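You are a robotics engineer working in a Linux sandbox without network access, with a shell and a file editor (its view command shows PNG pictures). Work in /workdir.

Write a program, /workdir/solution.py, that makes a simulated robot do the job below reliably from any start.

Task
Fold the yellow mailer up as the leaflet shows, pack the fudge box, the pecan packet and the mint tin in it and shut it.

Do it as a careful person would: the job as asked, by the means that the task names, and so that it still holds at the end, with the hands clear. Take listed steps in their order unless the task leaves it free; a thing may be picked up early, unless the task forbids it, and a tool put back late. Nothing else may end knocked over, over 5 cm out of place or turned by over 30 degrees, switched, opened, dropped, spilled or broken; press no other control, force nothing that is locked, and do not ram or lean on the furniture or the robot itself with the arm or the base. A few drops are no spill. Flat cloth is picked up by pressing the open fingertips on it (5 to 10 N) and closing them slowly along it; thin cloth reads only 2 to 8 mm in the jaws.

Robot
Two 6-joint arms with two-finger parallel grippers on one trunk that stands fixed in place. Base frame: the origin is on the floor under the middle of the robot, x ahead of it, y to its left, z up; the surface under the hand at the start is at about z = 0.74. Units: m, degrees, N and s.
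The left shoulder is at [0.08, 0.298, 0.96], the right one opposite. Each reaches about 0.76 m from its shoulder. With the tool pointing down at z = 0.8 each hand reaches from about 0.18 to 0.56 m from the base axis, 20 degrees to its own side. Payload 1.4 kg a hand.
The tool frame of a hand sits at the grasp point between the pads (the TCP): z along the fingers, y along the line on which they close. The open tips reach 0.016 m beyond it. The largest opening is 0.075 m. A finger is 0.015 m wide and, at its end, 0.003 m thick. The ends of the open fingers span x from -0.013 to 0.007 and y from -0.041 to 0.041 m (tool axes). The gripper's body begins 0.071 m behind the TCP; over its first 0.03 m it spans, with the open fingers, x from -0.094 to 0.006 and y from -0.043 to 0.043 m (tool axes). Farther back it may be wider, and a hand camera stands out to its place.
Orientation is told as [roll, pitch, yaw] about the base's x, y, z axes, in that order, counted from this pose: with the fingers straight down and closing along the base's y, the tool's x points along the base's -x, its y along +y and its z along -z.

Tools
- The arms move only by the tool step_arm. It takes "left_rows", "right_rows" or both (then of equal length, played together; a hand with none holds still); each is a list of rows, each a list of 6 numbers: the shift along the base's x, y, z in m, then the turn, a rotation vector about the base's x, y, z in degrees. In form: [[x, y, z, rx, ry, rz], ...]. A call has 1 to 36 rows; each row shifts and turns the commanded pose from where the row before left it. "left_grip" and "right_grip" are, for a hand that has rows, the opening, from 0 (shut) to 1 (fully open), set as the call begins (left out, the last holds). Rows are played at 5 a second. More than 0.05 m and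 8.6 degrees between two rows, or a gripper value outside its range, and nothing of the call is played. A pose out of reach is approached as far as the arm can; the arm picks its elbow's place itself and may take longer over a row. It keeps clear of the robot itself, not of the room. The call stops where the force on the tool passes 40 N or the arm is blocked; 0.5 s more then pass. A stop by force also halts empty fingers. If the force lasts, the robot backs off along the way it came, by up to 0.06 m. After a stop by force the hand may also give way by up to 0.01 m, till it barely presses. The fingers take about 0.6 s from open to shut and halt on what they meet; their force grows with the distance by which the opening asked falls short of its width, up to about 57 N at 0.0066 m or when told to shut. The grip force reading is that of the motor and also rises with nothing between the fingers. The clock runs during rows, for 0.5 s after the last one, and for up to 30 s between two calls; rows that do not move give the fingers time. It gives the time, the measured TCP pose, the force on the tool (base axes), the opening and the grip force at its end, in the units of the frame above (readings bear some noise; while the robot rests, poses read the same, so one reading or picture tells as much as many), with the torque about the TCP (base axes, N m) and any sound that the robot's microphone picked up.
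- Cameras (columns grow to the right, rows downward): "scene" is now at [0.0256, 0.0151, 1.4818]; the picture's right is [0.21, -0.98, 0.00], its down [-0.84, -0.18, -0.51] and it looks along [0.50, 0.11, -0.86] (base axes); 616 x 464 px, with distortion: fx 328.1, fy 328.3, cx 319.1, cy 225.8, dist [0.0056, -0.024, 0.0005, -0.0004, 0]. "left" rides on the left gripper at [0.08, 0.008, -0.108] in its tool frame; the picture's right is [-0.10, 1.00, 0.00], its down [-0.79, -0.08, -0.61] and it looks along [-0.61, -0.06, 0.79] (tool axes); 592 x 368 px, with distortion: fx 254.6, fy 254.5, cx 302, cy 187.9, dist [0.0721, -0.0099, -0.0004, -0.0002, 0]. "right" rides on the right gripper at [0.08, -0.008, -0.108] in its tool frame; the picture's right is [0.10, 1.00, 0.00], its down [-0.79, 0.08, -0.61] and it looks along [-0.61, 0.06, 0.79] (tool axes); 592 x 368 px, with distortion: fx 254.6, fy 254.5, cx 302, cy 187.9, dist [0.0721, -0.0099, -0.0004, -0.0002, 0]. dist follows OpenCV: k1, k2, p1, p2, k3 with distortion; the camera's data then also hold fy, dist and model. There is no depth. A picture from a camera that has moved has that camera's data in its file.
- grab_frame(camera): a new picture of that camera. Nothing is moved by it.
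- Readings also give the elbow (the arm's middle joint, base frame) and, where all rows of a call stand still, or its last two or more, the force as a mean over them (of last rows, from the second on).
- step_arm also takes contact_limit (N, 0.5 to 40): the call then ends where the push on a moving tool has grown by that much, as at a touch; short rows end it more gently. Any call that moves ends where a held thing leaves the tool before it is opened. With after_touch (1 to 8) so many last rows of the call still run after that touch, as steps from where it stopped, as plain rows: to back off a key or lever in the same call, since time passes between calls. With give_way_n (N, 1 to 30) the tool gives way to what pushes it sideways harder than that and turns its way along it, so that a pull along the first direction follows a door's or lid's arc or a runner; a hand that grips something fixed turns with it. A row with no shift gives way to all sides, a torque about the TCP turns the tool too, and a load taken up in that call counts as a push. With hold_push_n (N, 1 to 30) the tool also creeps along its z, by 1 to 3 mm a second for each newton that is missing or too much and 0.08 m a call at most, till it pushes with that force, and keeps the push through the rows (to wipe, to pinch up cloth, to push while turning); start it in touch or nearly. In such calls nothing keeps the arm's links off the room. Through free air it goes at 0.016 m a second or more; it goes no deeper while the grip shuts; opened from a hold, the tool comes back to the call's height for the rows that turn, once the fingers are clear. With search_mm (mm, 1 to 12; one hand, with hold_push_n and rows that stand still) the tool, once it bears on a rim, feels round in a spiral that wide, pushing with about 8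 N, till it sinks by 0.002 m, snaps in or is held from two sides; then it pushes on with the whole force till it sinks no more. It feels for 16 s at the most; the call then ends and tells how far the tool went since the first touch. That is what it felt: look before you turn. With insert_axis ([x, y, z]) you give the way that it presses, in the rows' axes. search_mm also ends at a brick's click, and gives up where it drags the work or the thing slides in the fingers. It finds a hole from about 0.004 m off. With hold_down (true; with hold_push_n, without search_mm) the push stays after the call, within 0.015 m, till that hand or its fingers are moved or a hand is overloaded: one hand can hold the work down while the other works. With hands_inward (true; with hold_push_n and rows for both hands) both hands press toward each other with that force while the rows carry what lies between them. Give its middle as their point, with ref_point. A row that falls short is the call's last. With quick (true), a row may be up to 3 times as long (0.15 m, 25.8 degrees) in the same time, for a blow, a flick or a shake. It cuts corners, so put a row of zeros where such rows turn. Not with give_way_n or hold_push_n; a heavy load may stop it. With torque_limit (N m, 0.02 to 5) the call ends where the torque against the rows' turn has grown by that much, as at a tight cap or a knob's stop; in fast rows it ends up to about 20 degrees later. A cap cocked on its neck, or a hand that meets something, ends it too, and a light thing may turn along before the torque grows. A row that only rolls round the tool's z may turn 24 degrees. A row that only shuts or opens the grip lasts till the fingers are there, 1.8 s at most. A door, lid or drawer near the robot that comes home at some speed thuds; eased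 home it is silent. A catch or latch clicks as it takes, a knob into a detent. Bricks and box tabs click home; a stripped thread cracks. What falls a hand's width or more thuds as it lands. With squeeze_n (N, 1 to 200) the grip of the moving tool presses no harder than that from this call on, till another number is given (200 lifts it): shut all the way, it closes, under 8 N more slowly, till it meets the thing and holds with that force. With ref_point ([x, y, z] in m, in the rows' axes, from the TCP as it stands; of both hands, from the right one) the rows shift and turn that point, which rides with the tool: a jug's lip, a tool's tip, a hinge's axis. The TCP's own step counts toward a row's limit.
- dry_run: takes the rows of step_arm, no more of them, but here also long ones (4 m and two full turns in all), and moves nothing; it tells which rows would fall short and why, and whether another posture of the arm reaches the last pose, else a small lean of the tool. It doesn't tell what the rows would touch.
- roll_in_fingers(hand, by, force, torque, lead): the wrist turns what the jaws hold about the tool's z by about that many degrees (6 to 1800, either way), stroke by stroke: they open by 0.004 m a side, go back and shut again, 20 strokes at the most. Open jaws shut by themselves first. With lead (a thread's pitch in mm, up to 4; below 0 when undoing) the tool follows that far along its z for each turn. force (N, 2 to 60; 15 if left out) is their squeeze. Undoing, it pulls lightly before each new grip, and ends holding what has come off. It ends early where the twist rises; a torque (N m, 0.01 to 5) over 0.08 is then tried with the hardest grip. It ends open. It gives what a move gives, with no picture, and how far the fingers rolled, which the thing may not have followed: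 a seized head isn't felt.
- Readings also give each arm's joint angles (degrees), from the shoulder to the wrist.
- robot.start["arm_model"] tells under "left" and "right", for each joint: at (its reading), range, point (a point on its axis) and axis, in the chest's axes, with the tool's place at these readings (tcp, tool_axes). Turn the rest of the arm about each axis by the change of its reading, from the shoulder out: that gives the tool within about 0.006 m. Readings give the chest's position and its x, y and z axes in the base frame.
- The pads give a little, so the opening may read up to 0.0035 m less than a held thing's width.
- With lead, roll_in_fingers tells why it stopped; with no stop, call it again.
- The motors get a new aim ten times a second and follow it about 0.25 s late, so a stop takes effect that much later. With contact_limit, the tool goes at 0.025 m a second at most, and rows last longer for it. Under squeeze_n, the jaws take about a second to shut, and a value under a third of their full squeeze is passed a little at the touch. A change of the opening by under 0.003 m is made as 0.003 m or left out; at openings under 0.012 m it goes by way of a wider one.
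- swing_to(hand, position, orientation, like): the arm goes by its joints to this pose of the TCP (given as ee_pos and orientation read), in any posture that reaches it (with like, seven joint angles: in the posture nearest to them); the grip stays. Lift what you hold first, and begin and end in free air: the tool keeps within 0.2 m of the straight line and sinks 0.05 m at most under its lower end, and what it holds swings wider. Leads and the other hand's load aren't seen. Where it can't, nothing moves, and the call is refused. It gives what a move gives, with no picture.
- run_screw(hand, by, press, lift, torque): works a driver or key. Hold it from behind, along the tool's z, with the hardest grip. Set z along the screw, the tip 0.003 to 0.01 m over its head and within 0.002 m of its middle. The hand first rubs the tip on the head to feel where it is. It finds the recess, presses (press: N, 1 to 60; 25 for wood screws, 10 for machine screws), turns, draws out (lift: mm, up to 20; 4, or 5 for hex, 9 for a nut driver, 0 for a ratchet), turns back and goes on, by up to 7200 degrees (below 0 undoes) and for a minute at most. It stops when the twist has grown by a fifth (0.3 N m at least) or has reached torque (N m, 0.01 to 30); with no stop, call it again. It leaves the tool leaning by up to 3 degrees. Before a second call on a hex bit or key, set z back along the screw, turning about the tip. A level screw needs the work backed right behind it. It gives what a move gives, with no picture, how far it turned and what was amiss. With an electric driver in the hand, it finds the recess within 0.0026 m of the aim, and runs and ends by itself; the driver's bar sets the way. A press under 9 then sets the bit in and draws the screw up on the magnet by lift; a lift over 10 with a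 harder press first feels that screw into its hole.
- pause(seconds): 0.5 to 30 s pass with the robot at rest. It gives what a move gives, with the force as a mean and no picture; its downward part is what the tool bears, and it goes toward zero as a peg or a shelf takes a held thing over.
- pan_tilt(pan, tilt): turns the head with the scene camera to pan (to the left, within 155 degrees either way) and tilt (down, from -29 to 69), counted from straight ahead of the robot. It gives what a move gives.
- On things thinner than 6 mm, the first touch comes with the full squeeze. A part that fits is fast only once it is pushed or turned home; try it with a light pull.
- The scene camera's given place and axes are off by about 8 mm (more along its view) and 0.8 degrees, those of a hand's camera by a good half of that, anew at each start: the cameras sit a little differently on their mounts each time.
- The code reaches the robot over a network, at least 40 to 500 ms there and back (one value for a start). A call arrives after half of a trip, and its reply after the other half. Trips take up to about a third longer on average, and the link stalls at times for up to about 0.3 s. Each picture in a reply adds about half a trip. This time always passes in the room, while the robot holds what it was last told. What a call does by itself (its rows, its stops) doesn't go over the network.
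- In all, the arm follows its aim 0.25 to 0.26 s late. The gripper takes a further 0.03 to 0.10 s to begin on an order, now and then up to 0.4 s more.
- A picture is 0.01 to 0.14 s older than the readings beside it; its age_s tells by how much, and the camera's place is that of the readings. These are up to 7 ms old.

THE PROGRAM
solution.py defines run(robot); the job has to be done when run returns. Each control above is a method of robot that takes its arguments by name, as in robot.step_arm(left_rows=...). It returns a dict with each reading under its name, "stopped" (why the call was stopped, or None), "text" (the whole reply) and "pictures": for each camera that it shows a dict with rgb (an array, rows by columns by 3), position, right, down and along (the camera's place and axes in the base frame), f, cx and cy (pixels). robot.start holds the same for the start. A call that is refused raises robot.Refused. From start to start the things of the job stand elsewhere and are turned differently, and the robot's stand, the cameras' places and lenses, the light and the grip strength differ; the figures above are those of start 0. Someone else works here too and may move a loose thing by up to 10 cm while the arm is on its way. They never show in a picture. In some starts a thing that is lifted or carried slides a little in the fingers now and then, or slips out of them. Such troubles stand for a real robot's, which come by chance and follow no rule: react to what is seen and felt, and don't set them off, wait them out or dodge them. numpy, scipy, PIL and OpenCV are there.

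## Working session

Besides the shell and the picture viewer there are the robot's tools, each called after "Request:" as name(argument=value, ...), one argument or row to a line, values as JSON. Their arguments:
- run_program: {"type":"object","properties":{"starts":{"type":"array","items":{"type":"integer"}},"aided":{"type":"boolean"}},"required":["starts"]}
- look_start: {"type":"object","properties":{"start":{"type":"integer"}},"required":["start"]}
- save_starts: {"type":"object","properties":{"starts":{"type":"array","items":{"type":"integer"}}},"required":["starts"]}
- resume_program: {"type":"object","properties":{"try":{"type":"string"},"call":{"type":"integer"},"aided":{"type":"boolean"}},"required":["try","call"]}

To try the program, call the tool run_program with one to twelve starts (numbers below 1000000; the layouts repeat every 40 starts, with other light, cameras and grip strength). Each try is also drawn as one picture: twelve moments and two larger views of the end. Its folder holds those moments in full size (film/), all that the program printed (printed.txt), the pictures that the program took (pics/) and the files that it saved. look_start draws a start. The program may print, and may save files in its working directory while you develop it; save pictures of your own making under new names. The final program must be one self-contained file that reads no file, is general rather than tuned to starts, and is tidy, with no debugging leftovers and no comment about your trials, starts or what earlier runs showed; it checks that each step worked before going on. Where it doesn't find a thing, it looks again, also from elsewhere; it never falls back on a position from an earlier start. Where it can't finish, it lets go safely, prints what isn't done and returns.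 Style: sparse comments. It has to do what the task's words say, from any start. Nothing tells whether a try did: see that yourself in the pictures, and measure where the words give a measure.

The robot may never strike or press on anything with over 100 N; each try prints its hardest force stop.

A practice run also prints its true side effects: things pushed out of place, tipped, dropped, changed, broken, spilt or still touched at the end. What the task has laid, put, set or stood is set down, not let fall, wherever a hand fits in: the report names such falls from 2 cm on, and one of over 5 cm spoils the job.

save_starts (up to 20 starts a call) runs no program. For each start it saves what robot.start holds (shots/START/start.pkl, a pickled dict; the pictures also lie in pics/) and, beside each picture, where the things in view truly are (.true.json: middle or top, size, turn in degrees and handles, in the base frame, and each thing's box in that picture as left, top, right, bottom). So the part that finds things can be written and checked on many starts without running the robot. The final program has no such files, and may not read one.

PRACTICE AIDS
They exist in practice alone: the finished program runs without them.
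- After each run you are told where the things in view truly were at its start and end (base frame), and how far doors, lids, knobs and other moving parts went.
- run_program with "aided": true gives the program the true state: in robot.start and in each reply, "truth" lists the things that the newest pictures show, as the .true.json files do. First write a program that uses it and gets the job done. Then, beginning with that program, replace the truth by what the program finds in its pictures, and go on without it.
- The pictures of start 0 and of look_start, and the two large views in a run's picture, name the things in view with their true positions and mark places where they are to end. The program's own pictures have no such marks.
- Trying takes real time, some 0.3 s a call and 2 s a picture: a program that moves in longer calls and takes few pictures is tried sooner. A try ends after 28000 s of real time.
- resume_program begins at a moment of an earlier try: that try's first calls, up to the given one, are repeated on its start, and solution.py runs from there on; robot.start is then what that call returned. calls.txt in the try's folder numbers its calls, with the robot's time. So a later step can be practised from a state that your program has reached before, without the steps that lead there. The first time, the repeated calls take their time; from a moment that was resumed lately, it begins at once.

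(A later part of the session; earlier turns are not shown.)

```bash
cd /workdir && wc -l core.py see.py sight.py steps.py pack.py job.py dbg.py fake.py full.py && cat core.py
```

```text
  292 core.py
  329 see.py
  173 sight.py
  556 steps.py
  200 pack.py
  228 job.py
   92 dbg.py
   64 fake.py
    6 full.py
 1940 total
import re
from contextlib import suppress

import cv2
import numpy as np
from scipy.spatial.transform import Rotation

LEFT, RIGHT = 'left', 'right'
HANDS = (LEFT, RIGHT)
OTHER = {LEFT: RIGHT, RIGHT: LEFT}
SIGN = {LEFT: -1, RIGHT: 1}
X, Y, Z = np.eye(3)
DOWN = np.diag([-1., 1., -1.])
TIP = np.array([-.002, 0, .016])
JOINTS = [0, 1, 3, 4, 5, 6]
FRICTION = np.radians([.28, 1.05, .82, .7, .7, .75])
STIFFNESS = np.array([80, 80, 80, 10, 10, 10.])
MOST_GIVE = np.radians(8)


class Trouble(Exception):
    pass


class OutOfReach(Trouble):
    pass


class Moved(Trouble):
    pass


def cos(deg):
    return np.cos(np.radians(deg))


def sin(deg):
    return np.sin(np.radians(deg))


def wrap(deg, period=360):
    return (deg + period / 2) % period - period / 2


def unit(v):
    return np.asarray(v, float) / np.linalg.norm(v)


def rotation(v):
    return cv2.Rodrigues(np.asarray(v, float))[0]


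def turn(axis, deg):
    return rotation(np.radians(deg) * np.asarray(axis, float))


def rotvec(R):
    v = np.array([R[2, 1] - R[1, 2], R[0, 2] - R[2, 0], R[1, 0] - R[0, 1]]) / 2
    s = np.linalg.norm(v)
    return v if s < 1e-9 else v * np.arctan2(s, (np.trace(R) - 1) / 2) / s


class Chain:
    """An arm's kinematics; error holds its joints' offsets and the shift and turn of its shoulder."""

    def __init__(self, start, name, error=np.zeros(12)):
        model = start['arm_model'][name]
        chest = np.array(start['chest axes']).T
        C, shoulder = rotation(error[9:]) @ chest, np.array(model['point'][0])
        origin = start['chest position'] + chest @ shoulder + error[6:9]
        self.q0 = np.radians(np.array(model['at'])[JOINTS]) - error[:6]
        self.low, self.high = np.radians(np.array(model['range'])[JOINTS]).T
        self.points = (np.array(model['point'])[JOINTS] - shoulder) @ C.T + origin
        self.axes = [unit(C @ a) for a in np.array(model['axis'])[JOINTS]]
        self.R0 = Rotation.from_matrix(C @ np.array(model['tool_axes']).T).as_matrix()
        self.tip0 = C @ (model['tcp'] - shoulder) + origin + self.R0 @ TIP

    def forward(self, q):
        R, t, axes, points = np.eye(3), np.zeros(3), [], []
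        for axis, point, angle in zip(self.axes, self.points, q - self.q0):
            axes.append(R @ axis)
            points.append(R @ point + t)
            R = R @ rotation(axis * angle)
            t = points[-1] - R @ point
        tip = R @ self.tip0 + t
        return tip, R @ self.R0, np.array(axes), np.cross(axes, tip - points)

    def solve(self, tip, R, q, slack=0., weight=.2):
        low, high = self.low - slack, self.high + slack
        for _ in range(40):
            p, Rq, axes, levers = self.forward(q)
            error = np.r_[tip - p, weight * rotvec(R @ Rq.T)]
            J = np.hstack([levers, weight * axes])
            for _ in range(3):
                dq = np.linalg.solve(J @ J.T + 1e-5 * np.eye(6), J @ error)
                stuck = (q <= low) & (dq < 0) | (q >= high) & (dq > 0)
                if not stuck.any():
                    break
                J[stuck] = 0
            if error @ error < 1e-10 or np.abs(dq).max() < 1e-5:
                break
            q = np.clip(q + dq * min(1, .4 / np.abs(dq).max()), low, high)
        return q, np.linalg.norm(error)

    def nearly(self, tip, R, q):
        """A posture that reaches the point, with the hand turned a little otherwise where it has to be."""
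        exact, error = self.solve(tip, R, q)
        if error > 5e-4:
            exact, error = self.solve(tip, R, q, -.02, .02)
        if error > .005:
            raise OutOfReach(f'a hand cannot reach {np.round(tip, 3)}')
        return exact


class Arm:
    """One arm as its motors read and as it really stands, and the aim that it was last given."""

    def __init__(self, start, name):
        self.name = name
        self.read = self.real = Chain(start, name)
        self.rest(start)

    def rest(self, reply):
        self.command, self.q, self.drag, self.force = self.pose(reply), self.joints(reply), np.zeros(6), np.zeros(6)

    def pose(self, reply):
        R = Rotation.from_euler('xyz', reply[self.name + '_orientation'], degrees=True).as_matrix() @ DOWN
        return np.array(reply[self.name + '_ee_pos']), R

    def joints(self, reply):
        p, R = self.pose(reply)
        return self.read.solve(p + R @ TIP, R, np.radians(np.array(reply[self.name + '_joint angles'])[JOINTS]), .1)[0]

    def place(self, q=None):
        return self.real.forward(self.q if q is None else q)[:2]

    def posture(self, tip, R):
        for seed in (self.q, np.radians([0, 40, 80, 40, 90, 0]), np.radians([0, 40, 60, 40, 90 + 40 * SIGN[self.name], 0])):
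            q, error = self.real.solve(tip, R, seed)
            if error < 5e-4:
                return q
        raise OutOfReach(f'the {self.name} hand cannot reach {np.round(tip, 3)}')

    def room(self, q):
        """How far a posture is from the joints' ends in degrees, and from the robot's body in like measure."""
        tip, R = self.read.forward(q)[:2]
        wrist, camera, *corners = tip + np.array([(0, 0, -.2), (.083, 0, -.128), (-.094, -.043, -.11), (-.094, .043, -.11)]) @ R.T
        gaps = (max(tip[0] - .21, min(tip[0] - .1, abs(tip[1]) - .17)), max(wrist[0] - .185, abs(wrist[1]) - .45), max(camera[0] - .14, abs(camera[1]) - .42),
                max(camera[0] - .18, abs(camera[1]) - .2, camera[2] - .865), np.linalg.norm((wrist - self.read.points[0])[:2]) - .175,
                *[max(x - .175, abs(y) - .2, z - .915) for x, y, z in corners])
        return min(np.degrees(np.r_[q - self.real.low, self.real.high - q, q[2] - .4, 1.1 + SIGN[self.name] * q[0]]).min(), 400 * min(gaps))

    def margin(self, poses):
        try:
            q, least = self.posture(*poses[0][:2]), 90
        except OutOfReach:
            return -1
        for pose in poses:
            q, error = self.real.solve(*pose[:2], q)
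            least = min(least, self.room(q) if error < 5e-4 else -1)
        return least

    def aim(self, q, drag, force):
        """The TCP command that holds posture q against the joints' friction and pushes with this force."""
        axes, levers = self.real.forward(q)[2:]
        give = np.hstack([levers, axes]) @ force / STIFFNESS
        q = q + FRICTION * drag + give / max(1, np.abs(give).max() / MOST_GIVE)
        tip, R = self.read.forward(np.clip(q, self.read.low + .002, self.read.high - .002))[:2]
        return tip - R @ TIP, R


class Body:
    """Moves the fingertips along waypoints (tip, axes, force); None keeps what was."""

    def __init__(self, robot):
        self.robot = robot
        self.reply = robot.start
        self.loaded, self.sounds = False, ''
        self.arm = {h: Arm(robot.start, h) for h in HANDS}

    def call(self, name, **args):
        reply = getattr(self.robot, name)(**args)
        self.reply = {**self.reply, **reply}
        self.sounds += ''.join(re.findall('heard:.*', reply['text']))
        return self.reply

    def felt(self, hand):
        arm = self.arm[hand]
        return arm.place(arm.joints(self.reply))

    def tip(self, hand):
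        return self.felt(hand)[0]

    def trace(self, hand, waypoints, step):
        arm = self.arm[hand]
        q, (tip, R), force, track = arm.q, arm.place(), arm.force, []
        for waypoint in waypoints:
            goal = [old if new is None else np.array(new, float) for new, old in zip(list(waypoint) + [None] * 2, (tip, R, force))]
            swing, goal[2] = rotvec(goal[1] @ R.T), np.r_[goal[2], 0, 0, 0][:6]
            n = int(max(np.linalg.norm(goal[0] - tip) / step, np.linalg.norm(swing) / .1, np.linalg.norm(goal[2] - force) / 3) - .01) + 1
            for u in np.arange(1, n + 1) / n:
                q = arm.real.nearly(tip + u * (goal[0] - tip), rotation(u * swing) @ R, q)
                track.append((q, force + u * (goal[2] - force)))
            tip, R, force = goal
        return track

    def move(self, hand, *waypoints, step=.03, hold=0, **options):
        return self.play({hand: self.trace(hand, waypoints, step)}, hold, **{(f'{hand}_grip' if k == 'grip' else k): v for k, v in options.items()})

    def follow(self, hand, waypoints):
        """Leads the fingertips against a resistance: the aim runs ahead by what they have stayed behind."""
        lead = np.zeros(3)
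        for tip, R, force in waypoints:
            self.move(hand, (tip + lead, R, force), step=.006)
            self.say('follow '+str(np.round(self.R.T@(tip-self.tip(hand))*1e3).astype(int)), hand)
            lead = np.clip(lead + .7 * (tip - self.tip(hand)), -.03, .03)

    def swing(self, hand, tip, R, shift=0):
        """The way to a pose, or to a place so far from it, by the joints, as a track."""
        arm = self.arm[hand]
        goal = arm.real.nearly(tip + shift, R, arm.posture(tip, R))
        start, R0 = arm.place()
        n = int(max(np.abs(goal - arm.q).max() / .13, np.linalg.norm(tip + shift - start) / .04, np.linalg.norm(rotvec(R @ R0.T)) / .12)) + 1
        return [(arm.q + (goal - arm.q) * k / n, np.zeros(6)) for k in range(1, n + 1)]

    def glide(self, hand, tip, R):
        """Like a swing, but the fingertips keep to the straight line."""
        arm, track = self.arm[hand], self.swing(hand, tip, R)
        line = np.linspace(arm.place()[0], tip, len(track) + 1)[1:]
        return [(arm.real.nearly(point, arm.place(q)[1], q), force) for point, (q, force) in zip(line, track)]

    def play(self, tracks, hold=0, patience=3, **options):
        """Plays tracks of postures and pushes; tells whether they ran to their end without the touch that was asked for."""
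        length = max(map(len, tracks.values())) + hold
        states = {h: [(self.arm[h].q, self.arm[h].drag, self.arm[h].force, self.arm[h].command)] for h in tracks}
        for i in range(length):
            new = {}
            for h, track in tracks.items():
                q, force = track[min(i, len(track) - 1)]
                last = states[h][-1]
                drag = np.clip(last[1] + (q - last[0]) / np.radians(.15), -1, 1)
                p, R = self.arm[h].aim(q, drag, force)
                new[h] = q, drag, force, p - last[3][0], rotvec(R @ last[3][1].T)
            parts = int(max(max(np.linalg.norm(s[3]) / .049, np.linalg.norm(s[4]) / .146) for s in new.values())) + 1
            for h, (q, drag, force, shift, swing) in new.items():
                for _ in range(parts):
                    p, R = states[h][-1][3]
                    states[h].append((q, drag, force, (p + shift / parts, rotation(swing / parts) @ R)))
        count = len(next(iter(states.values()))) - 1
        for first in range(0, count, 36):
            last = min(first + 36, count)
            for h, track in states.items():
                poses = [s[3] for s in track[first:last + 1]]
                options[h + '_rows'] = [np.r_[b[0] - a[0], np.degrees(rotvec(b[1] @ a[1].T))].tolist() for a, b in zip(poses, poses[1:])]
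                arm = self.arm[h]
                arm.q, arm.drag, arm.force, arm.command = track[last]
            text, stopped = map(self.call('step_arm', **options).get, ('text', 'stopped'))
            slipped = re.search(r'row (\d+).*left the tool', text)
            if stopped or slipped:
                self.halted(tracks)
            paused = not self.loaded and slipped or not stopped and re.search(r'row (\d+):[^;]*; short by 0.0(0[0-4])? m and [0-4]\.', text)
            if paused and patience:
                done = min(first + int(paused[1]), count)
                for h, track in states.items():
                    arm = self.arm[h]
                    arm.q, arm.drag, arm.force, arm.command = *track[done][:3], arm.pose(self.reply) if slipped else track[done][3]
                return self.play({h: [(s[0], s[2]) for s in track[done:]] for h, track in states.items()}, 0, patience - 1, **options)
            if 'out of reach' in text:
                for h in tracks:
                    self.arm[h].rest(self.reply)
                raise OutOfReach('a move fell short')
            if stopped and 'contact_limit' not in options:
                raise Trouble(stopped)
            if stopped:
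                return False
        return True

    def halted(self, moving):
        """A stop leaves the aims of both hands where the hands are; one that was holding takes its aim up again."""
        for hand in moving:
            self.arm[hand].rest(self.reply)
        for hand in set(HANDS) - set(moving):
            self.arm[hand].command = self.arm[hand].pose(self.reply)
            if self.arm[hand].force.any():
                self.move(hand, (None,))

    def settle(self, hand):
        """Gives a hand in free air its aim anew, since stops and rows that fall a little short shift it."""
        p, R = self.arm[hand].command
        with suppress(self.robot.Refused):
            self.call('swing_to', hand=hand, position=p.tolist(), orientation=Rotation.from_matrix(R @ DOWN).as_euler('xyz', degrees=True).tolist(),
                      like=list(self.reply[hand + '_joint angles']))
```

```bash
cd /workdir && cat steps.py
```

```text
from sight import *

END = {'back': 1, 'front': -1}
FACING = {'back': 0, 'front': 180}
SIDE_WAY = (160, 66, 50), (134, 80, 60), (108, 87, 72), (90, 92, 85)
WALL_WAY = (35, 0, 55), (32, 15, 52), (28, 30, 48), (22, 45, 36), (16, 60, 22), (11, 75, 10), (7, 90, 0), (2, 115, -3), (-3, 147, -10)


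def laid(x, y, yaw):
    """The mailer's frame for a place on the table; at yaw 0 its lid points away from the robot."""
    return np.array([x, y, TABLE]), turn(Z, yaw - 90)


def within(frame, pose):
    return frame[0] + frame[1] @ pose[0], frame[1] @ pose[1]


def between(stages, steps):
    stages = np.array(stages, float)
    for a, b in zip(stages, stages[1:]):
        n = int(np.abs((b - a) / steps).max()) + 1
        yield from (a + (b - a) * k / n for k in range(1, n + 1))


class Flap:
    """A panel as something to take hold of: a point of its crease, the ways out from it and along it, and its length."""

    def __init__(self, panel, side, crease, out, along, length):
        self.panel, self.side, self.length = panel, side, MM * length
        self.crease, self.out, self.along = MM * np.r_[crease, 0], out, along
        self.parent = PANELS[panel][0]

    def grip(self, bent, up=0, lean=28, camera=1):
        """The pinch on it in the mailer's frame, with itself and its parent folded by these angles."""
        R, t = fold({self.parent: up, self.panel: bent})[self.panel]
        tip = self.crease + (self.length - .019) * self.out + MM * (2 + lean / 6) * self.along
        return MM * t + R @ tip, hand_axes(R @ (self.out * cos(lean) + self.along * sin(lean)), -camera * R @ self.along)


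EARS = {(side, wall): Flap(f'{side} {wall} ear', side, (90 * s, 82 * end), s * X, end * Y, 48.3) for side, s in SIGN.items() for wall, end in END.items()}
FRONTS = [Flap('front', side, (38 * s, -54), -Y, s * X, 65) for side, s in SIGN.items()]
HOLDS = {side: Flap('front', side, (56 * s, -54), -Y, s * X, 65) for side, s in SIGN.items()}
LINERS = {side: Flap(side + ' liner', side, (167 * s, -27), s * X, Y, 62.9) for side, s in SIGN.items()}


def span_pose(hinge, inward, camera, lean, roll, width, push=0):
    """Open jaws across a flat panel: one fingertip stays just behind its crease and bears the push."""
    T = turn(np.cross(Z, inward), roll)
    lever = T @ inward * (width / 2 + .0015)
    tip = hinge + .0015 * inward + (.0007 + .006 * sin(abs(lean))) * Z - lever
    return tip, T @ hand_axes(Z * cos(lean) + camera * sin(lean), camera), np.r_[-push * Z, np.cross(lever, -push * Z)]


class Folder(Sight):
    def point(self, side, x, y, z):
        """A point of the mailer's frame in mm, with x toward that side."""
        return self.t + MM * self.vector(side, x, y, z)

    def vector(self, side, x, y, z):
        return self.R @ [SIGN[side] * x, y, z]

    def axes(self, side, elevation, azimuth, camera=(0, -1, 0)):
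        return hand_axes(self.vector(side, *slope(elevation, azimuth)), self.vector(side, *camera))

    def placed(self, pose):
        return within((self.t, self.R), pose)

    def lay(self, near=0):
        return np.array([*self.t[:2], near + wrap(self.yaw() + 90 - near)])

    def width(self, hand):
        return self.reply[hand + '_grip_width']

    def hover(self, hand, tip, R, width, shift):
        self.play({hand: self.swing(hand, tip, R, shift)}, **{hand + '_grip': width / .075})
        self.settle(hand)

    def approach(self, tracks, **options):
        """Brings hands near the mailer, and makes sure that it still lies where it was."""
        self.play(tracks(), **options)
        if not self.holder and apart(self.glance()[0], self.t, self.yaw()) > 7:
            self.away(*tracks())
            if self.locate() > 4:
                raise Moved('the mailer has moved')
            self.play(tracks(), **options)
        for hand in tracks():
            self.settle(hand)

    def near(self, hand, tip, R, width, shift):
        self.approach(lambda: {hand: self.swing(hand, tip, R, shift)}, **{hand + '_grip': width / .075})

    def skim(self, hand, start, end, R):
        """Moves the fingertips along the table; where they catch on it, tries again a little higher."""
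        for lift in (0, .003, .006):
            self.move(hand, (start + .012 * unit(start - end) + (.012 + lift) * Z, R), (start + lift * Z,), step=.012)
            self.say('low', hand)
            if self.move(hand, (end + lift * Z,), step=.005, hold=1, contact_limit=15):
                return
        raise Trouble('the fingers catch on something')

    def lift(self, hand, *shifts):
        self.arm[hand].q = self.arm[hand].joints(self.reply)
        self.move(hand, (None, None, 0 * Z), *[(self.tip(hand) + shift,) for shift in shifts])

    def release(self, hand, width=.03, back=.05):
        self.move(hand, (None, None, 0 * Z), hold=1)
        self.move(hand, (None,), grip=width / .075, hold=3)
        tip, R = self.arm[hand].place()
        self.move(hand, (tip - back * R[:, 2],))

    def span(self, hand, flap, place):
        """Catches a flat panel's edge with one finger and rolls it up, so that it stays raised a little."""
        length = flap.length
        wide = min(.075, length + .016)
        behind, level = (wide - length) / 2, -np.degrees(.0035 / wide)
        place = place[0] + behind * place[1], *place[1:]
        self.near(hand, *span_pose(*place, 10, wide)[:2], wide, .08 * Z)
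        held = 0
        for tilt in (0, -1.3, 1.3, -1.3, -2.5, 0):
            tip, R, _ = span_pose(*place, 10, wide)
            self.move(hand, (tip + .011 * Z, R), step=.02, hold=1)
            self.move(hand, span_pose(*place, 10, wide, 1), span_pose(*place, 10, wide, 11), step=.004)
            while held < 2:
                self.move(hand, span_pose(*place, level + tilt, wide, 11), step=.005, hold=1)
                self.move(hand, span_pose(*place, level + tilt, length + behind, 11), step=.002, hold=6, grip=(length - .012) / .075, squeeze_n=8)
                width = self.width(hand)
                self.say('caught', hand)
                self.move(hand, *[span_pose(*place, a, width, 11) for a in np.linspace(0, 42, 7)], step=.01)
                self.say('rolled', hand)
                caught = self.reply[hand + '_gripper_force'] > 2
                self.move(hand, span_pose(*place, 42, wide, 11), grip=wide / .075, step=.01, hold=2)
                if not caught:
                    break
                held += 1
            self.lift(hand, .012 * Z, .04 * Z - .02 * place[1])
            if held == 2:
                break
            if width < length - .009:
                place = place[0] - .003 * place[1], *place[1:]
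        self.lift(hand, .03 * Z)
        self.say('spanned', hand)
        if not held:
            raise Trouble(f'the edge of the {flap.panel} was not caught')
        self.expect(flap.panel, 24 if flap.panel == 'front' else 18)

    def span_place(self, flap, camera, lean):
        return self.t + self.R @ flap.crease, -self.R @ flap.out, camera * self.R @ flap.along, lean

    def plan_span(self, flap):
        """The best margin, hand and place for spanning that panel."""
        plans = []
        for hand in HANDS:
            for camera in (-1, 1):
                for lean in (0, 8, -8, 16):
                    place = self.span_place(flap, camera, lean)
                    poses = [span_pose(*place, roll, flap.length - .012) for roll in (-3, 20, 42)]
                    poses.append((poses[-1][0] + .05 * Z, poses[-1][1]))
                    plans.append((min(self.arm[hand].margin(poses), 25) - abs(lean) / 4, hand, place))
        return max(plans, key=lambda plan: plan[0])

    def first_bend(self, flap):
        """The angle at which a panel is pinched: the hand has to clear the table."""
        return max(self.angles[flap.panel], 22 if self.angles.get(flap.parent, 0) > 25 else 55)

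    def take(self, hand, flap, lean=28, camera=1):
        """Raises a panel if need be, brings one finger under it and pinches it."""
        up = self.angles.get(flap.parent, 0)
        if up < 25 and self.angles[flap.panel] < 12:
            _, spanner, place = self.plan_span(flap)
            self.away(OTHER[spanner])
            self.span(spanner, flap, place)
            if spanner != hand:
                self.away(spanner)
            self.locate()
        raised = self.angles[flap.panel]
        tip, R = self.placed(flap.grip(self.first_bend(flap), up, lean, camera))
        if up > 25 or raised > 36:
            self.near(hand, tip, R, .045, .02 * Z - .04 * R[:, 2])
            self.move(hand, (tip - .04 * R[:, 2], R), (tip,), step=.01, hold=1)
            return self.pinch(hand, flap.panel)
        out = self.R @ flap.out
        edge = self.t + self.R @ flap.crease + flap.length * (out * cos(raised) + Z * sin(raised))
        middle = edge - .019 * (out * cos(55) + Z * sin(55)) + .0225 * (Z * cos(55) - out * sin(55))
        start = tip + out * ((middle - tip) @ out) + Z * (max(middle[2], TABLE + .0155 + .0075 * sin(abs(lean))) - tip[2])
        way = out + Z * max(0, raised - 22) / 23
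        self.near(hand, start, R, .045, .04 * way + .04 * Z)
        self.skim(hand, start + .025 * way, start, R)
        self.say('scooped', hand)
        self.doubts[flap.panel] = 20
        self.pinch(hand, flap.panel, tip)

    def pinch(self, hand, panel, tip=None, squeeze=200):
        self.move(hand, (tip,), grip=0, squeeze_n=squeeze, step=.003, hold=4 + (squeeze < 200))
        self.say('pinched', hand)
        self.check_hold(hand, panel)

    def check_hold(self, hand, panel):
        if self.width(hand) < .001:
            raise Trouble(f'the {panel} is not in the fingers')

    def carry(self, hand, grip, stages, push=0):
        """Leads the pinched mailer through stages: x, y, yaw and the angles that the grip takes."""
        steps = [.02, .02, 6, 6, 6][:len(stages[0])]
        self.move(hand, *[(*within(laid(*s[:3]), grip(*s[3:])), -push * Z) for s in between(stages, steps)], hold=1)
        self.t, self.R = laid(*stages[-1][:3])
        self.check_hold(hand, 'mailer')

    def outline(self):
        frames = fold(self.angles)
        return MM * np.concatenate([frames[name][1] + panel[3] @ frames[name][0].T for name, panel in PANELS.items()])

    def inland(self, x):
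        return max(x, self.edge + .09)

    def lane(self, yaw, x, outline):
        """The place nearest to x at which the mailer, so turned, is clear of the robot, the table's edge and the leaflet."""
        reach = outline @ laid(0, 0, yaw)[1][0]
        return min(max(self.inland(x), .12 - reach.min()), self.leaflet - .015 - reach.max())

    def plan_carry(self, hand, grip, goal):
        """How much of the way to the goal would be left and its cost, and the stages that this hand can lead it through."""
        here, outline, arm, plans = self.lay(), self.outline(), self.arm[hand], []
        try:
            first = arm.posture(*self.placed(grip))
        except OutOfReach:
            return (np.inf, 0), []
        for swing in (goal[2] - here[2]) % 360 - np.array([0, 360]):
            for x, y in ((.38, 0), (.34, 0), (.36, .05), (.36, -.05)):
                yaws = np.linspace(here[2], here[2] + swing, int(abs(swing) / 15) + 2)
                stages = [here, *[(self.lane(yaw, x, outline), y, yaw) for yaw in yaws], (*goal[:2], yaws[-1])]
                q, least, done = first, 20, [here]
                for stage in between(stages, (.04, .04, 15)):
                    q, error = arm.real.solve(*within(laid(*stage), grip), q)
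                    room = arm.room(q) if error < 5e-4 else 0
                    if room < 7:
                        break
                    least = min(least, room)
                    done.append(stage)
                left = abs(wrap(done[-1][2] - goal[2])) + 400 * np.linalg.norm(done[-1][:2] - goal[:2])
                plans.append(((round(left / 5), abs(swing) / 20 + 40 * abs(y) - least), done))
        return min(plans, key=lambda plan: plan[0])

    def wall_start(self, hand, wall):
        yaw = FACING[wall] - SIGN[hand] * WALL_WAY[0][0]
        return np.array([self.lane(yaw, .42 if wall == 'front' else .39, self.outline()), .06 * SIGN[hand], yaw])

    def ears(self, wall):
        """The ear by which each hand may raise this wall; its other ear has to stay flat."""
        sides = [side for side in HANDS if self.angles[f'{OTHER[side]} {wall} ear'] < 8]
        return {side if wall == 'back' else OTHER[side]: EARS[side, wall] for side in sides}

    def flap_room(self, hand, flap, lean=28, camera=1, bends=()):
        up = self.angles.get(flap.parent, 0)
        poses = [self.placed(flap.grip(bent, up, lean, camera)) for bent in (self.first_bend(flap), *bends)]
        room = self.arm[hand].margin([(poses[0][0] - .04 * poses[0][1][:, 2] + .02 * Z, poses[0][1]), *poses])
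        if room < 3 or up > 25 or self.angles[flap.panel] > 12:
            return room
        on_table = (self.t + self.R @ (flap.crease + (flap.length + .012) * flap.out))[0] > self.edge + .02
        return min(room, self.plan_span(flap)[0] + 2) if on_table else -1

    def wall_way(self, hand, wall):
        start, goal, s, now = self.lay(FACING[wall]), self.wall_start(hand, wall), SIGN[hand], self.angles[wall]
        way = [(np.interp(up, [30, 90], [goal[0], self.inland(.42)]), s * np.interp(up, [0, 90], [.06, .04]), FACING[wall] - s * yaw, up, bent) for yaw, up, bent in WALL_WAY]
        return [(*start, now, self.first_bend(self.ears(wall)[hand])), *[stage for stage in way if stage[3] > now - 5]]

    def ready_hand(self, wall):
        """The hand that can raise this wall from where the mailer lies."""
        for hand, ear in self.ears(wall).items():
            way = self.wall_way(hand, wall)
            poses = [within(laid(*s[:3]), ear.grip(s[4], s[3])) for s in between(way, (.04, .04, 15, 15, 15))]
            if abs(way[0][2] - way[1][2]) < 40 and self.flap_room(hand, ear) > 6 and self.arm[hand].margin(poses) > 4:
                return hand

    def lead(self, wall):
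        """Takes the mailer by a flap toward a place from which this wall is raised."""
        plans = []
        flaps = [*FRONTS, *self.ears('back').values(), *self.ears('front').values()] if self.angles['front'] < 25 else FRONTS
        for flap in flaps:
            goals = [self.wall_start(hand, wall) for hand, ear in self.ears(wall).items() if flap.parent != wall or flap is ear]
            cost = 6 * (flap.panel == 'front') + 8 * (self.angles[flap.panel] < 12)
            for hand in HANDS:
                for lean in (0, -18, 18):
                    for camera in (1, -1):
                        if self.flap_room(hand, flap, lean, camera, (70, 85)) > 5:
                            for goal in goals:
                                (left, effort), stages = self.plan_carry(hand, flap.grip(85, 0, lean, camera), goal)
                                plans.append(((left, effort + cost), stages, hand, flap, lean, camera))
        if not plans:
            raise Trouble('no flap of the mailer is within reach')
        score, stages, hand, flap, lean, camera = min(plans, key=lambda plan: plan[0])
        self.note('lead', score, np.round(stages[-1], 2), hand, flap.panel, lean, camera)
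        self.take(hand, flap, lean, camera)
        stages = [(*stages[0], self.first_bend(flap)), *[(*stage, 85) for stage in stages]]
        self.expect(flap.panel, max(self.angles[flap.panel], 42), 3 if self.angles[flap.panel] > 60 else 10)
        self.carry(hand, lambda bent: flap.grip(bent, 0, lean, camera), stages)
        self.let_go(hand)

    def let_go(self, hand):
        self.say('let go', hand)
        self.release(hand, .04)
        self.holder, self.angles['front'] = None, min(self.angles['front'], 75)
        self.away(hand)
        self.locate()

    def raise_wall(self, wall):
        """By one of its ears, bends a wall well over and brings it back."""
        for _ in range(5):
            hand = self.ready_hand(wall)
            if hand:
                break
            self.lead(wall)
        else:
            raise Trouble('the mailer could not be turned')
        ear, s = self.ears(wall)[hand], SIGN[hand]
        self.take(hand, ear)
        stages = self.wall_way(hand, wall)
        grip = lambda up, bent: ear.grip(bent, up)
        self.doubts.update({wall: 35, ear.panel: 20})
        self.carry(hand, grip, stages, 2)
        self.say('top', hand)
        self.carry(hand, grip, [*stages[:-4:-1], (self.inland(.4), -.05 * s, 180 - 28 * s, 82, 0) if wall == 'front' else (self.inland(.4), 0, 0, 75, 0)], 0)
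        self.expect(wall, 72, 3 if wall == 'front' else 12)
        self.expect(ear.panel, 5, 10 if wall == 'back' else 3)
        self.say('back', hand)
        self.let_go(hand)

    def sweep(self, hand, wall):
        """Pushes an ear in with the fingertips, as far as its crease goes."""
        s, end, up = SIGN[hand], END[wall], self.angles[wall]

        def pose(bent, gap=0):
            R, t = fold({wall: up, f'{hand} {wall} ear': bent})[f'{hand} {wall} ear']
            tip = MM * np.maximum(t + R @ [s * 124, end * 70, -4 - gap], [-np.inf, -np.inf, 11])
            return self.t + self.R @ tip, self.axes(hand, 55, end * np.interp(bent, [0, 140], [10, -20]), (-1, -.6, .8))
        tip, R = pose(0, 16)
        self.hover(hand, tip, R, 0, self.vector(hand, .045, 0, .07))
        self.move(hand, (tip + self.vector(hand, .045, 0, .005), R), (tip,), step=.015)
        self.say('behind', hand)
        self.move(hand, *map(pose, range(0, 91, 10)), step=.01)
        self.say('90', hand)
        self.move(hand, *map(pose, range(100, 151, 10)), step=.01, hold=1)
        self.say('swept', hand)
        self.move(hand, pose(120, 6), (self.point(hand, 125, end * 18, 30),), (self.point(hand, 160, end * 18, 90),), step=.02)
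        self.say('out', hand)

    def fold_ear(self, hand, wall):
        ear = f'{hand} {wall} ear'
        for _ in range(3):
            self.sweep(hand, wall)
            self.expect(ear, 76, 30)
            self.locate()
            if self.angles[ear] > 35:
                return self.expect(ear, 76)
            self.note('TROUBLE', 'ear', ear)
        raise Trouble(f'the {ear} does not stay in')

    def hold_front(self, hand):
        """Takes the front wall, brings the mailer to its place and holds it down; that wall leans out, so its ears are off the sides."""
        if self.holder == hand:
            return
        if self.holder:
            self.let_go(self.holder)
        flap = HOLDS[hand]
        self.take(hand, flap, 22, -1)
        self.carry(hand, lambda bent: flap.grip(bent, 0, 22, -1), [(*self.lay(), self.first_bend(flap)), (*self.lay(), 78), (self.inland(.4), 0, 0, 78)])
        self.move(hand, (None, None, self.vector(hand, 0, 1.2, -6)), hold=1)
        self.holder, self.angles['front'] = hand, 78
        self.locate()
        self.say('held', hand)

    def right_front(self, hand):
        tip, R = self.arm[hand].place()
        crease, swing = self.point(hand, 0, -54, 0), turn(self.R[:, 0], self.angles['front'] - 89)
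        self.move(hand, (crease + swing @ (tip - crease), swing @ R, -6 * Z), step=.004, hold=1)
        self.angles['front'] = 88

    def fold_ears(self, hand):
        self.hold_front(OTHER[hand])
        if self.angles[hand + ' liner'] < 10:
            self.span(hand, LINERS[hand], self.span_place(LINERS[hand], -1, 8))
            self.locate()
        for wall in ('back', 'front'):
            self.fold_ear(hand, wall)
        self.crease_side(hand)
        if hand == LEFT:
            self.away(hand)

    def press(self, hand, force):
        self.move(hand, (None, None, -force * Z), hold=1)

    def side_pose(self, hand, x, z, elevation=90, lean=28):
        """A pose whose jaws close across the hand's own side of the mailer."""
        back = cos(lean) * slope(elevation, 0) - sin(lean) * Y
        return self.point(hand, x, np.interp(z, [20, 50], [-12, -22]), z), hand_axes(self.vector(hand, *back), self.vector(hand, 0, -1, 0))

    def side_way(self, hand, *stages, **options):
        self.move(hand, *[self.side_pose(hand, *stage) for stage in stages], **{'step': .012, **options})

    def stand(self, hand):
        """Stands a half raised side up between the open jaws and pinches it together with the front ear."""
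        self.side_way(hand, (200, 127, 50), grip=.6, step=.03, hold=1)
        self.settle(hand)
        self.side_way(hand, (152, 69, 50), (140, 68, 56), (116, 68, 68, 30), (94, 63, 85, 38), (92, 51, 90, 38), step=.012)
        self.say('stood', hand)
        self.doubts[hand + ' wall'] = 30
        self.right_front(OTHER[hand])
        self.say('front', *HANDS)
        self.pinch(hand, 'side wall')
        if self.width(hand) < .0036:
            raise Trouble(f'the {hand} front ear is not in the fingers')
        self.expect(hand + ' wall', 88)
        self.press(hand, 8)

    def crease_side(self, hand):
        """Stands a side up and lets it spring back half way; from there it cannot lever the ears up."""
        tip, R = self.side_pose(hand, 237, 7, 42)
        self.hover(hand, tip, R, 0, self.vector(hand, .012, 0, .06))
        self.skim(hand, tip, self.side_pose(hand, 217, 7, 42)[0], R)
        self.say('under', hand)
        self.side_way(hand, (199, 24, 43), (180, 46, 46), *SIDE_WAY, step=.015, hold=3)
        self.say('stood', hand)
        self.side_way(hand, SIDE_WAY[1], (185, 75, 55), (205, 140, 60), step=.02)
        self.expect(hand + ' wall', 42)
        self.expect(hand + ' liner', 24)

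    def right_back(self, hand):
        """Brings the back wall upright by its ear; the other side, pressed against its other ear, keeps it so."""
        ear = EARS[hand, 'back']
        up, bent = self.angles['back'], self.angles[ear.panel]
        self.hover(hand, *self.placed(ear.grip(bent, up, 42)), .03, .085 * Z)
        self.move(hand, self.placed(ear.grip(bent, up, 42)), step=.012)
        self.pinch(hand, ear.panel, squeeze=14)
        self.move(hand, *[self.placed(ear.grip(88, a, 42)) for a in np.linspace(up, 90, 6)], (None, None, self.vector(hand, 0, -1.5, -2)), step=.008, hold=1)
        self.say('upright', hand)
        self.move(OTHER[hand], (None, None, self.vector(OTHER[hand], -4, 0, -11)), hold=2)
        self.release(hand, .025, .07)
        self.move(hand, self.side_pose(hand, 130, 150, 70))
        self.expect('back', 86, 10)

    def roll(self, hand):
        """Stands a half raised side up and rolls its liner over the ears, down between the open jaws."""
        bent = self.angles[hand + ' liner'] > 50
        self.side_way(hand, (225, 140, 50), (238, 40 + 20 * bent, 44), grip=.85 * bent, step=.03)
        self.settle(hand)
        if bent:
            self.side_way(hand, (165, 54, 50), (110, 59, 50), (93, 68, 50), (74, 75, 52), (68, 74, 70), step=.01, hold=1)
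            self.say('stood', hand)
            self.side_way(hand, (74, 66, 82), (80, 50, 92), grip=.044 / .075, step=.004)
        else:
            self.side_way(hand, (232, 32, 43), (185, 34, 44), (172, 52, 47), *SIDE_WAY, step=.015)
            self.say('stood', hand)
            self.side_way(hand, (88, 92), grip=.044 / .075, squeeze_n=200, hold=1)
            self.side_way(hand, (82, 78), (80, 64), (80, 50, 92), step=.008)
        self.say('down', hand)
        self.side_way(hand, (77, 32, 95), (80, 20, 96), (86, 19, 96), step=.006)
        self.say('low', hand)
        for squeeze in (30, 45):
            self.move(hand, (None,), grip=0, squeeze_n=squeeze, hold=7)
            self.say('squeezed', hand)
            if self.width(hand) < .014:
                break
        return self.width(hand) > .007

    def lock(self, hand):
        """Drags the liner down in a light grip till its tabs click into their slots."""
        light = .0083
        for push in (21, *[25] * 8):
            self.side_way(hand, (88, 27, 94), grip=.017 / .075, squeeze_n=200, hold=1)
            self.move(hand, (None,), grip=light / .075, hold=4)
            self.say('gripped', hand)
            light += np.clip(self.reply[hand + '_gripper_force'] - 12, -8, 8) / 9000
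            self.move(hand, (None, None, -push * Z), hold=2, contact_limit=30)
            self.say('dragged', hand)
            self.press(hand, 6)
            self.move(hand, (None,), grip=.017 / .075, hold=2)
            self.press(hand, 0)
            self.say('eased', hand)
            if 'click' in self.sounds:
                break
        self.expect(hand + ' rim', 33)
        self.expect(hand + ' liner', 72)

    def seat(self, hand):
        self.side_way(hand, (86, 90), grip=.004 / .075, hold=4)
        self.follow(hand, [(*self.side_pose(hand, 86, z), -push * Z) for z, push in ((80, 0), (74, 0), (70, 0), (70, 16))])
        self.say('seated', hand)
        self.lift(hand, .04 * Z)

    def hold_side(self, hand):
        self.hover(hand, *self.side_pose(hand, 90, 48), .035, .06 * Z)
        self.side_way(hand, (90, 48))
        self.pinch(hand, 'side wall', squeeze=20)
        self.press(hand, 8)
        self.say('holds', hand)

    def close_side(self, hand):
        wall = hand + ' wall'
        for _ in range(4):
            self.locate()
            if self.angles[wall] < 25:
                self.crease_side(hand)
            self.sounds = ''
            if self.roll(hand):
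                self.lock(hand)
            self.side_way(hand, (88, 40), (88, 90), grip=.3, squeeze_n=200, step=.03)
            self.settle(hand)
            if 'click' in self.sounds:
                self.seat(hand)
            self.side_way(hand, (120, 140, 80), (215, 150, 60), step=.03)
            self.expect(wall, 90 if 'click' in self.sounds else 45, 25)
            self.locate()
            if self.angles[wall] > 75:
                for panel, angle in ((wall, 90), (hand + ' rim', 87), (hand + ' liner', 92), ('front', 90), ('back', 90)):
                    self.expect(panel, angle, 2)
                return
            self.note('TROUBLE', 'not locked', hand)
        raise Trouble(f'the {hand} side does not lock')

    def fold_left_side(self):
        self.hold_front(LEFT)
        self.locate()
        self.stand(RIGHT)
        self.release(LEFT, .04)
        self.holder = RIGHT
        self.locate()
        self.right_back(LEFT)
        self.close_side(LEFT)

    def fold_right_side(self):
        self.hold_side(LEFT)
        if self.holder == RIGHT:
            self.release(RIGHT, .04, .03)
            self.move(RIGHT, self.side_pose(RIGHT, 130, 150, 70))
            self.expect('right wall', 46, 10)
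        self.holder = LEFT
        self.close_side(RIGHT)
        self.away(RIGHT)

    def centre(self):
        """Slides the box, held by a side, to where its lid is in reach."""
        x, y, yaw = self.lay()
        if self.holder or abs(x - .45) > .015 or abs(y) > .025 or abs(yaw) > 7:
            hand = self.holder or (LEFT if y > 0 else RIGHT)
            if not self.holder:
                self.hold_side(hand)
            self.slide(hand)

    def slide(self, hand):
        tip, R = self.side_pose(hand, 90, 48)
        grip = self.R.T @ (tip - self.t), self.R.T @ R
        self.press(hand, 0)
        self.carry(hand, lambda: grip, [self.lay(), (.45, 0, 0)])
        self.release(hand, .03, .06)
        self.holder = None
        self.away(hand)
        self.locate()
```

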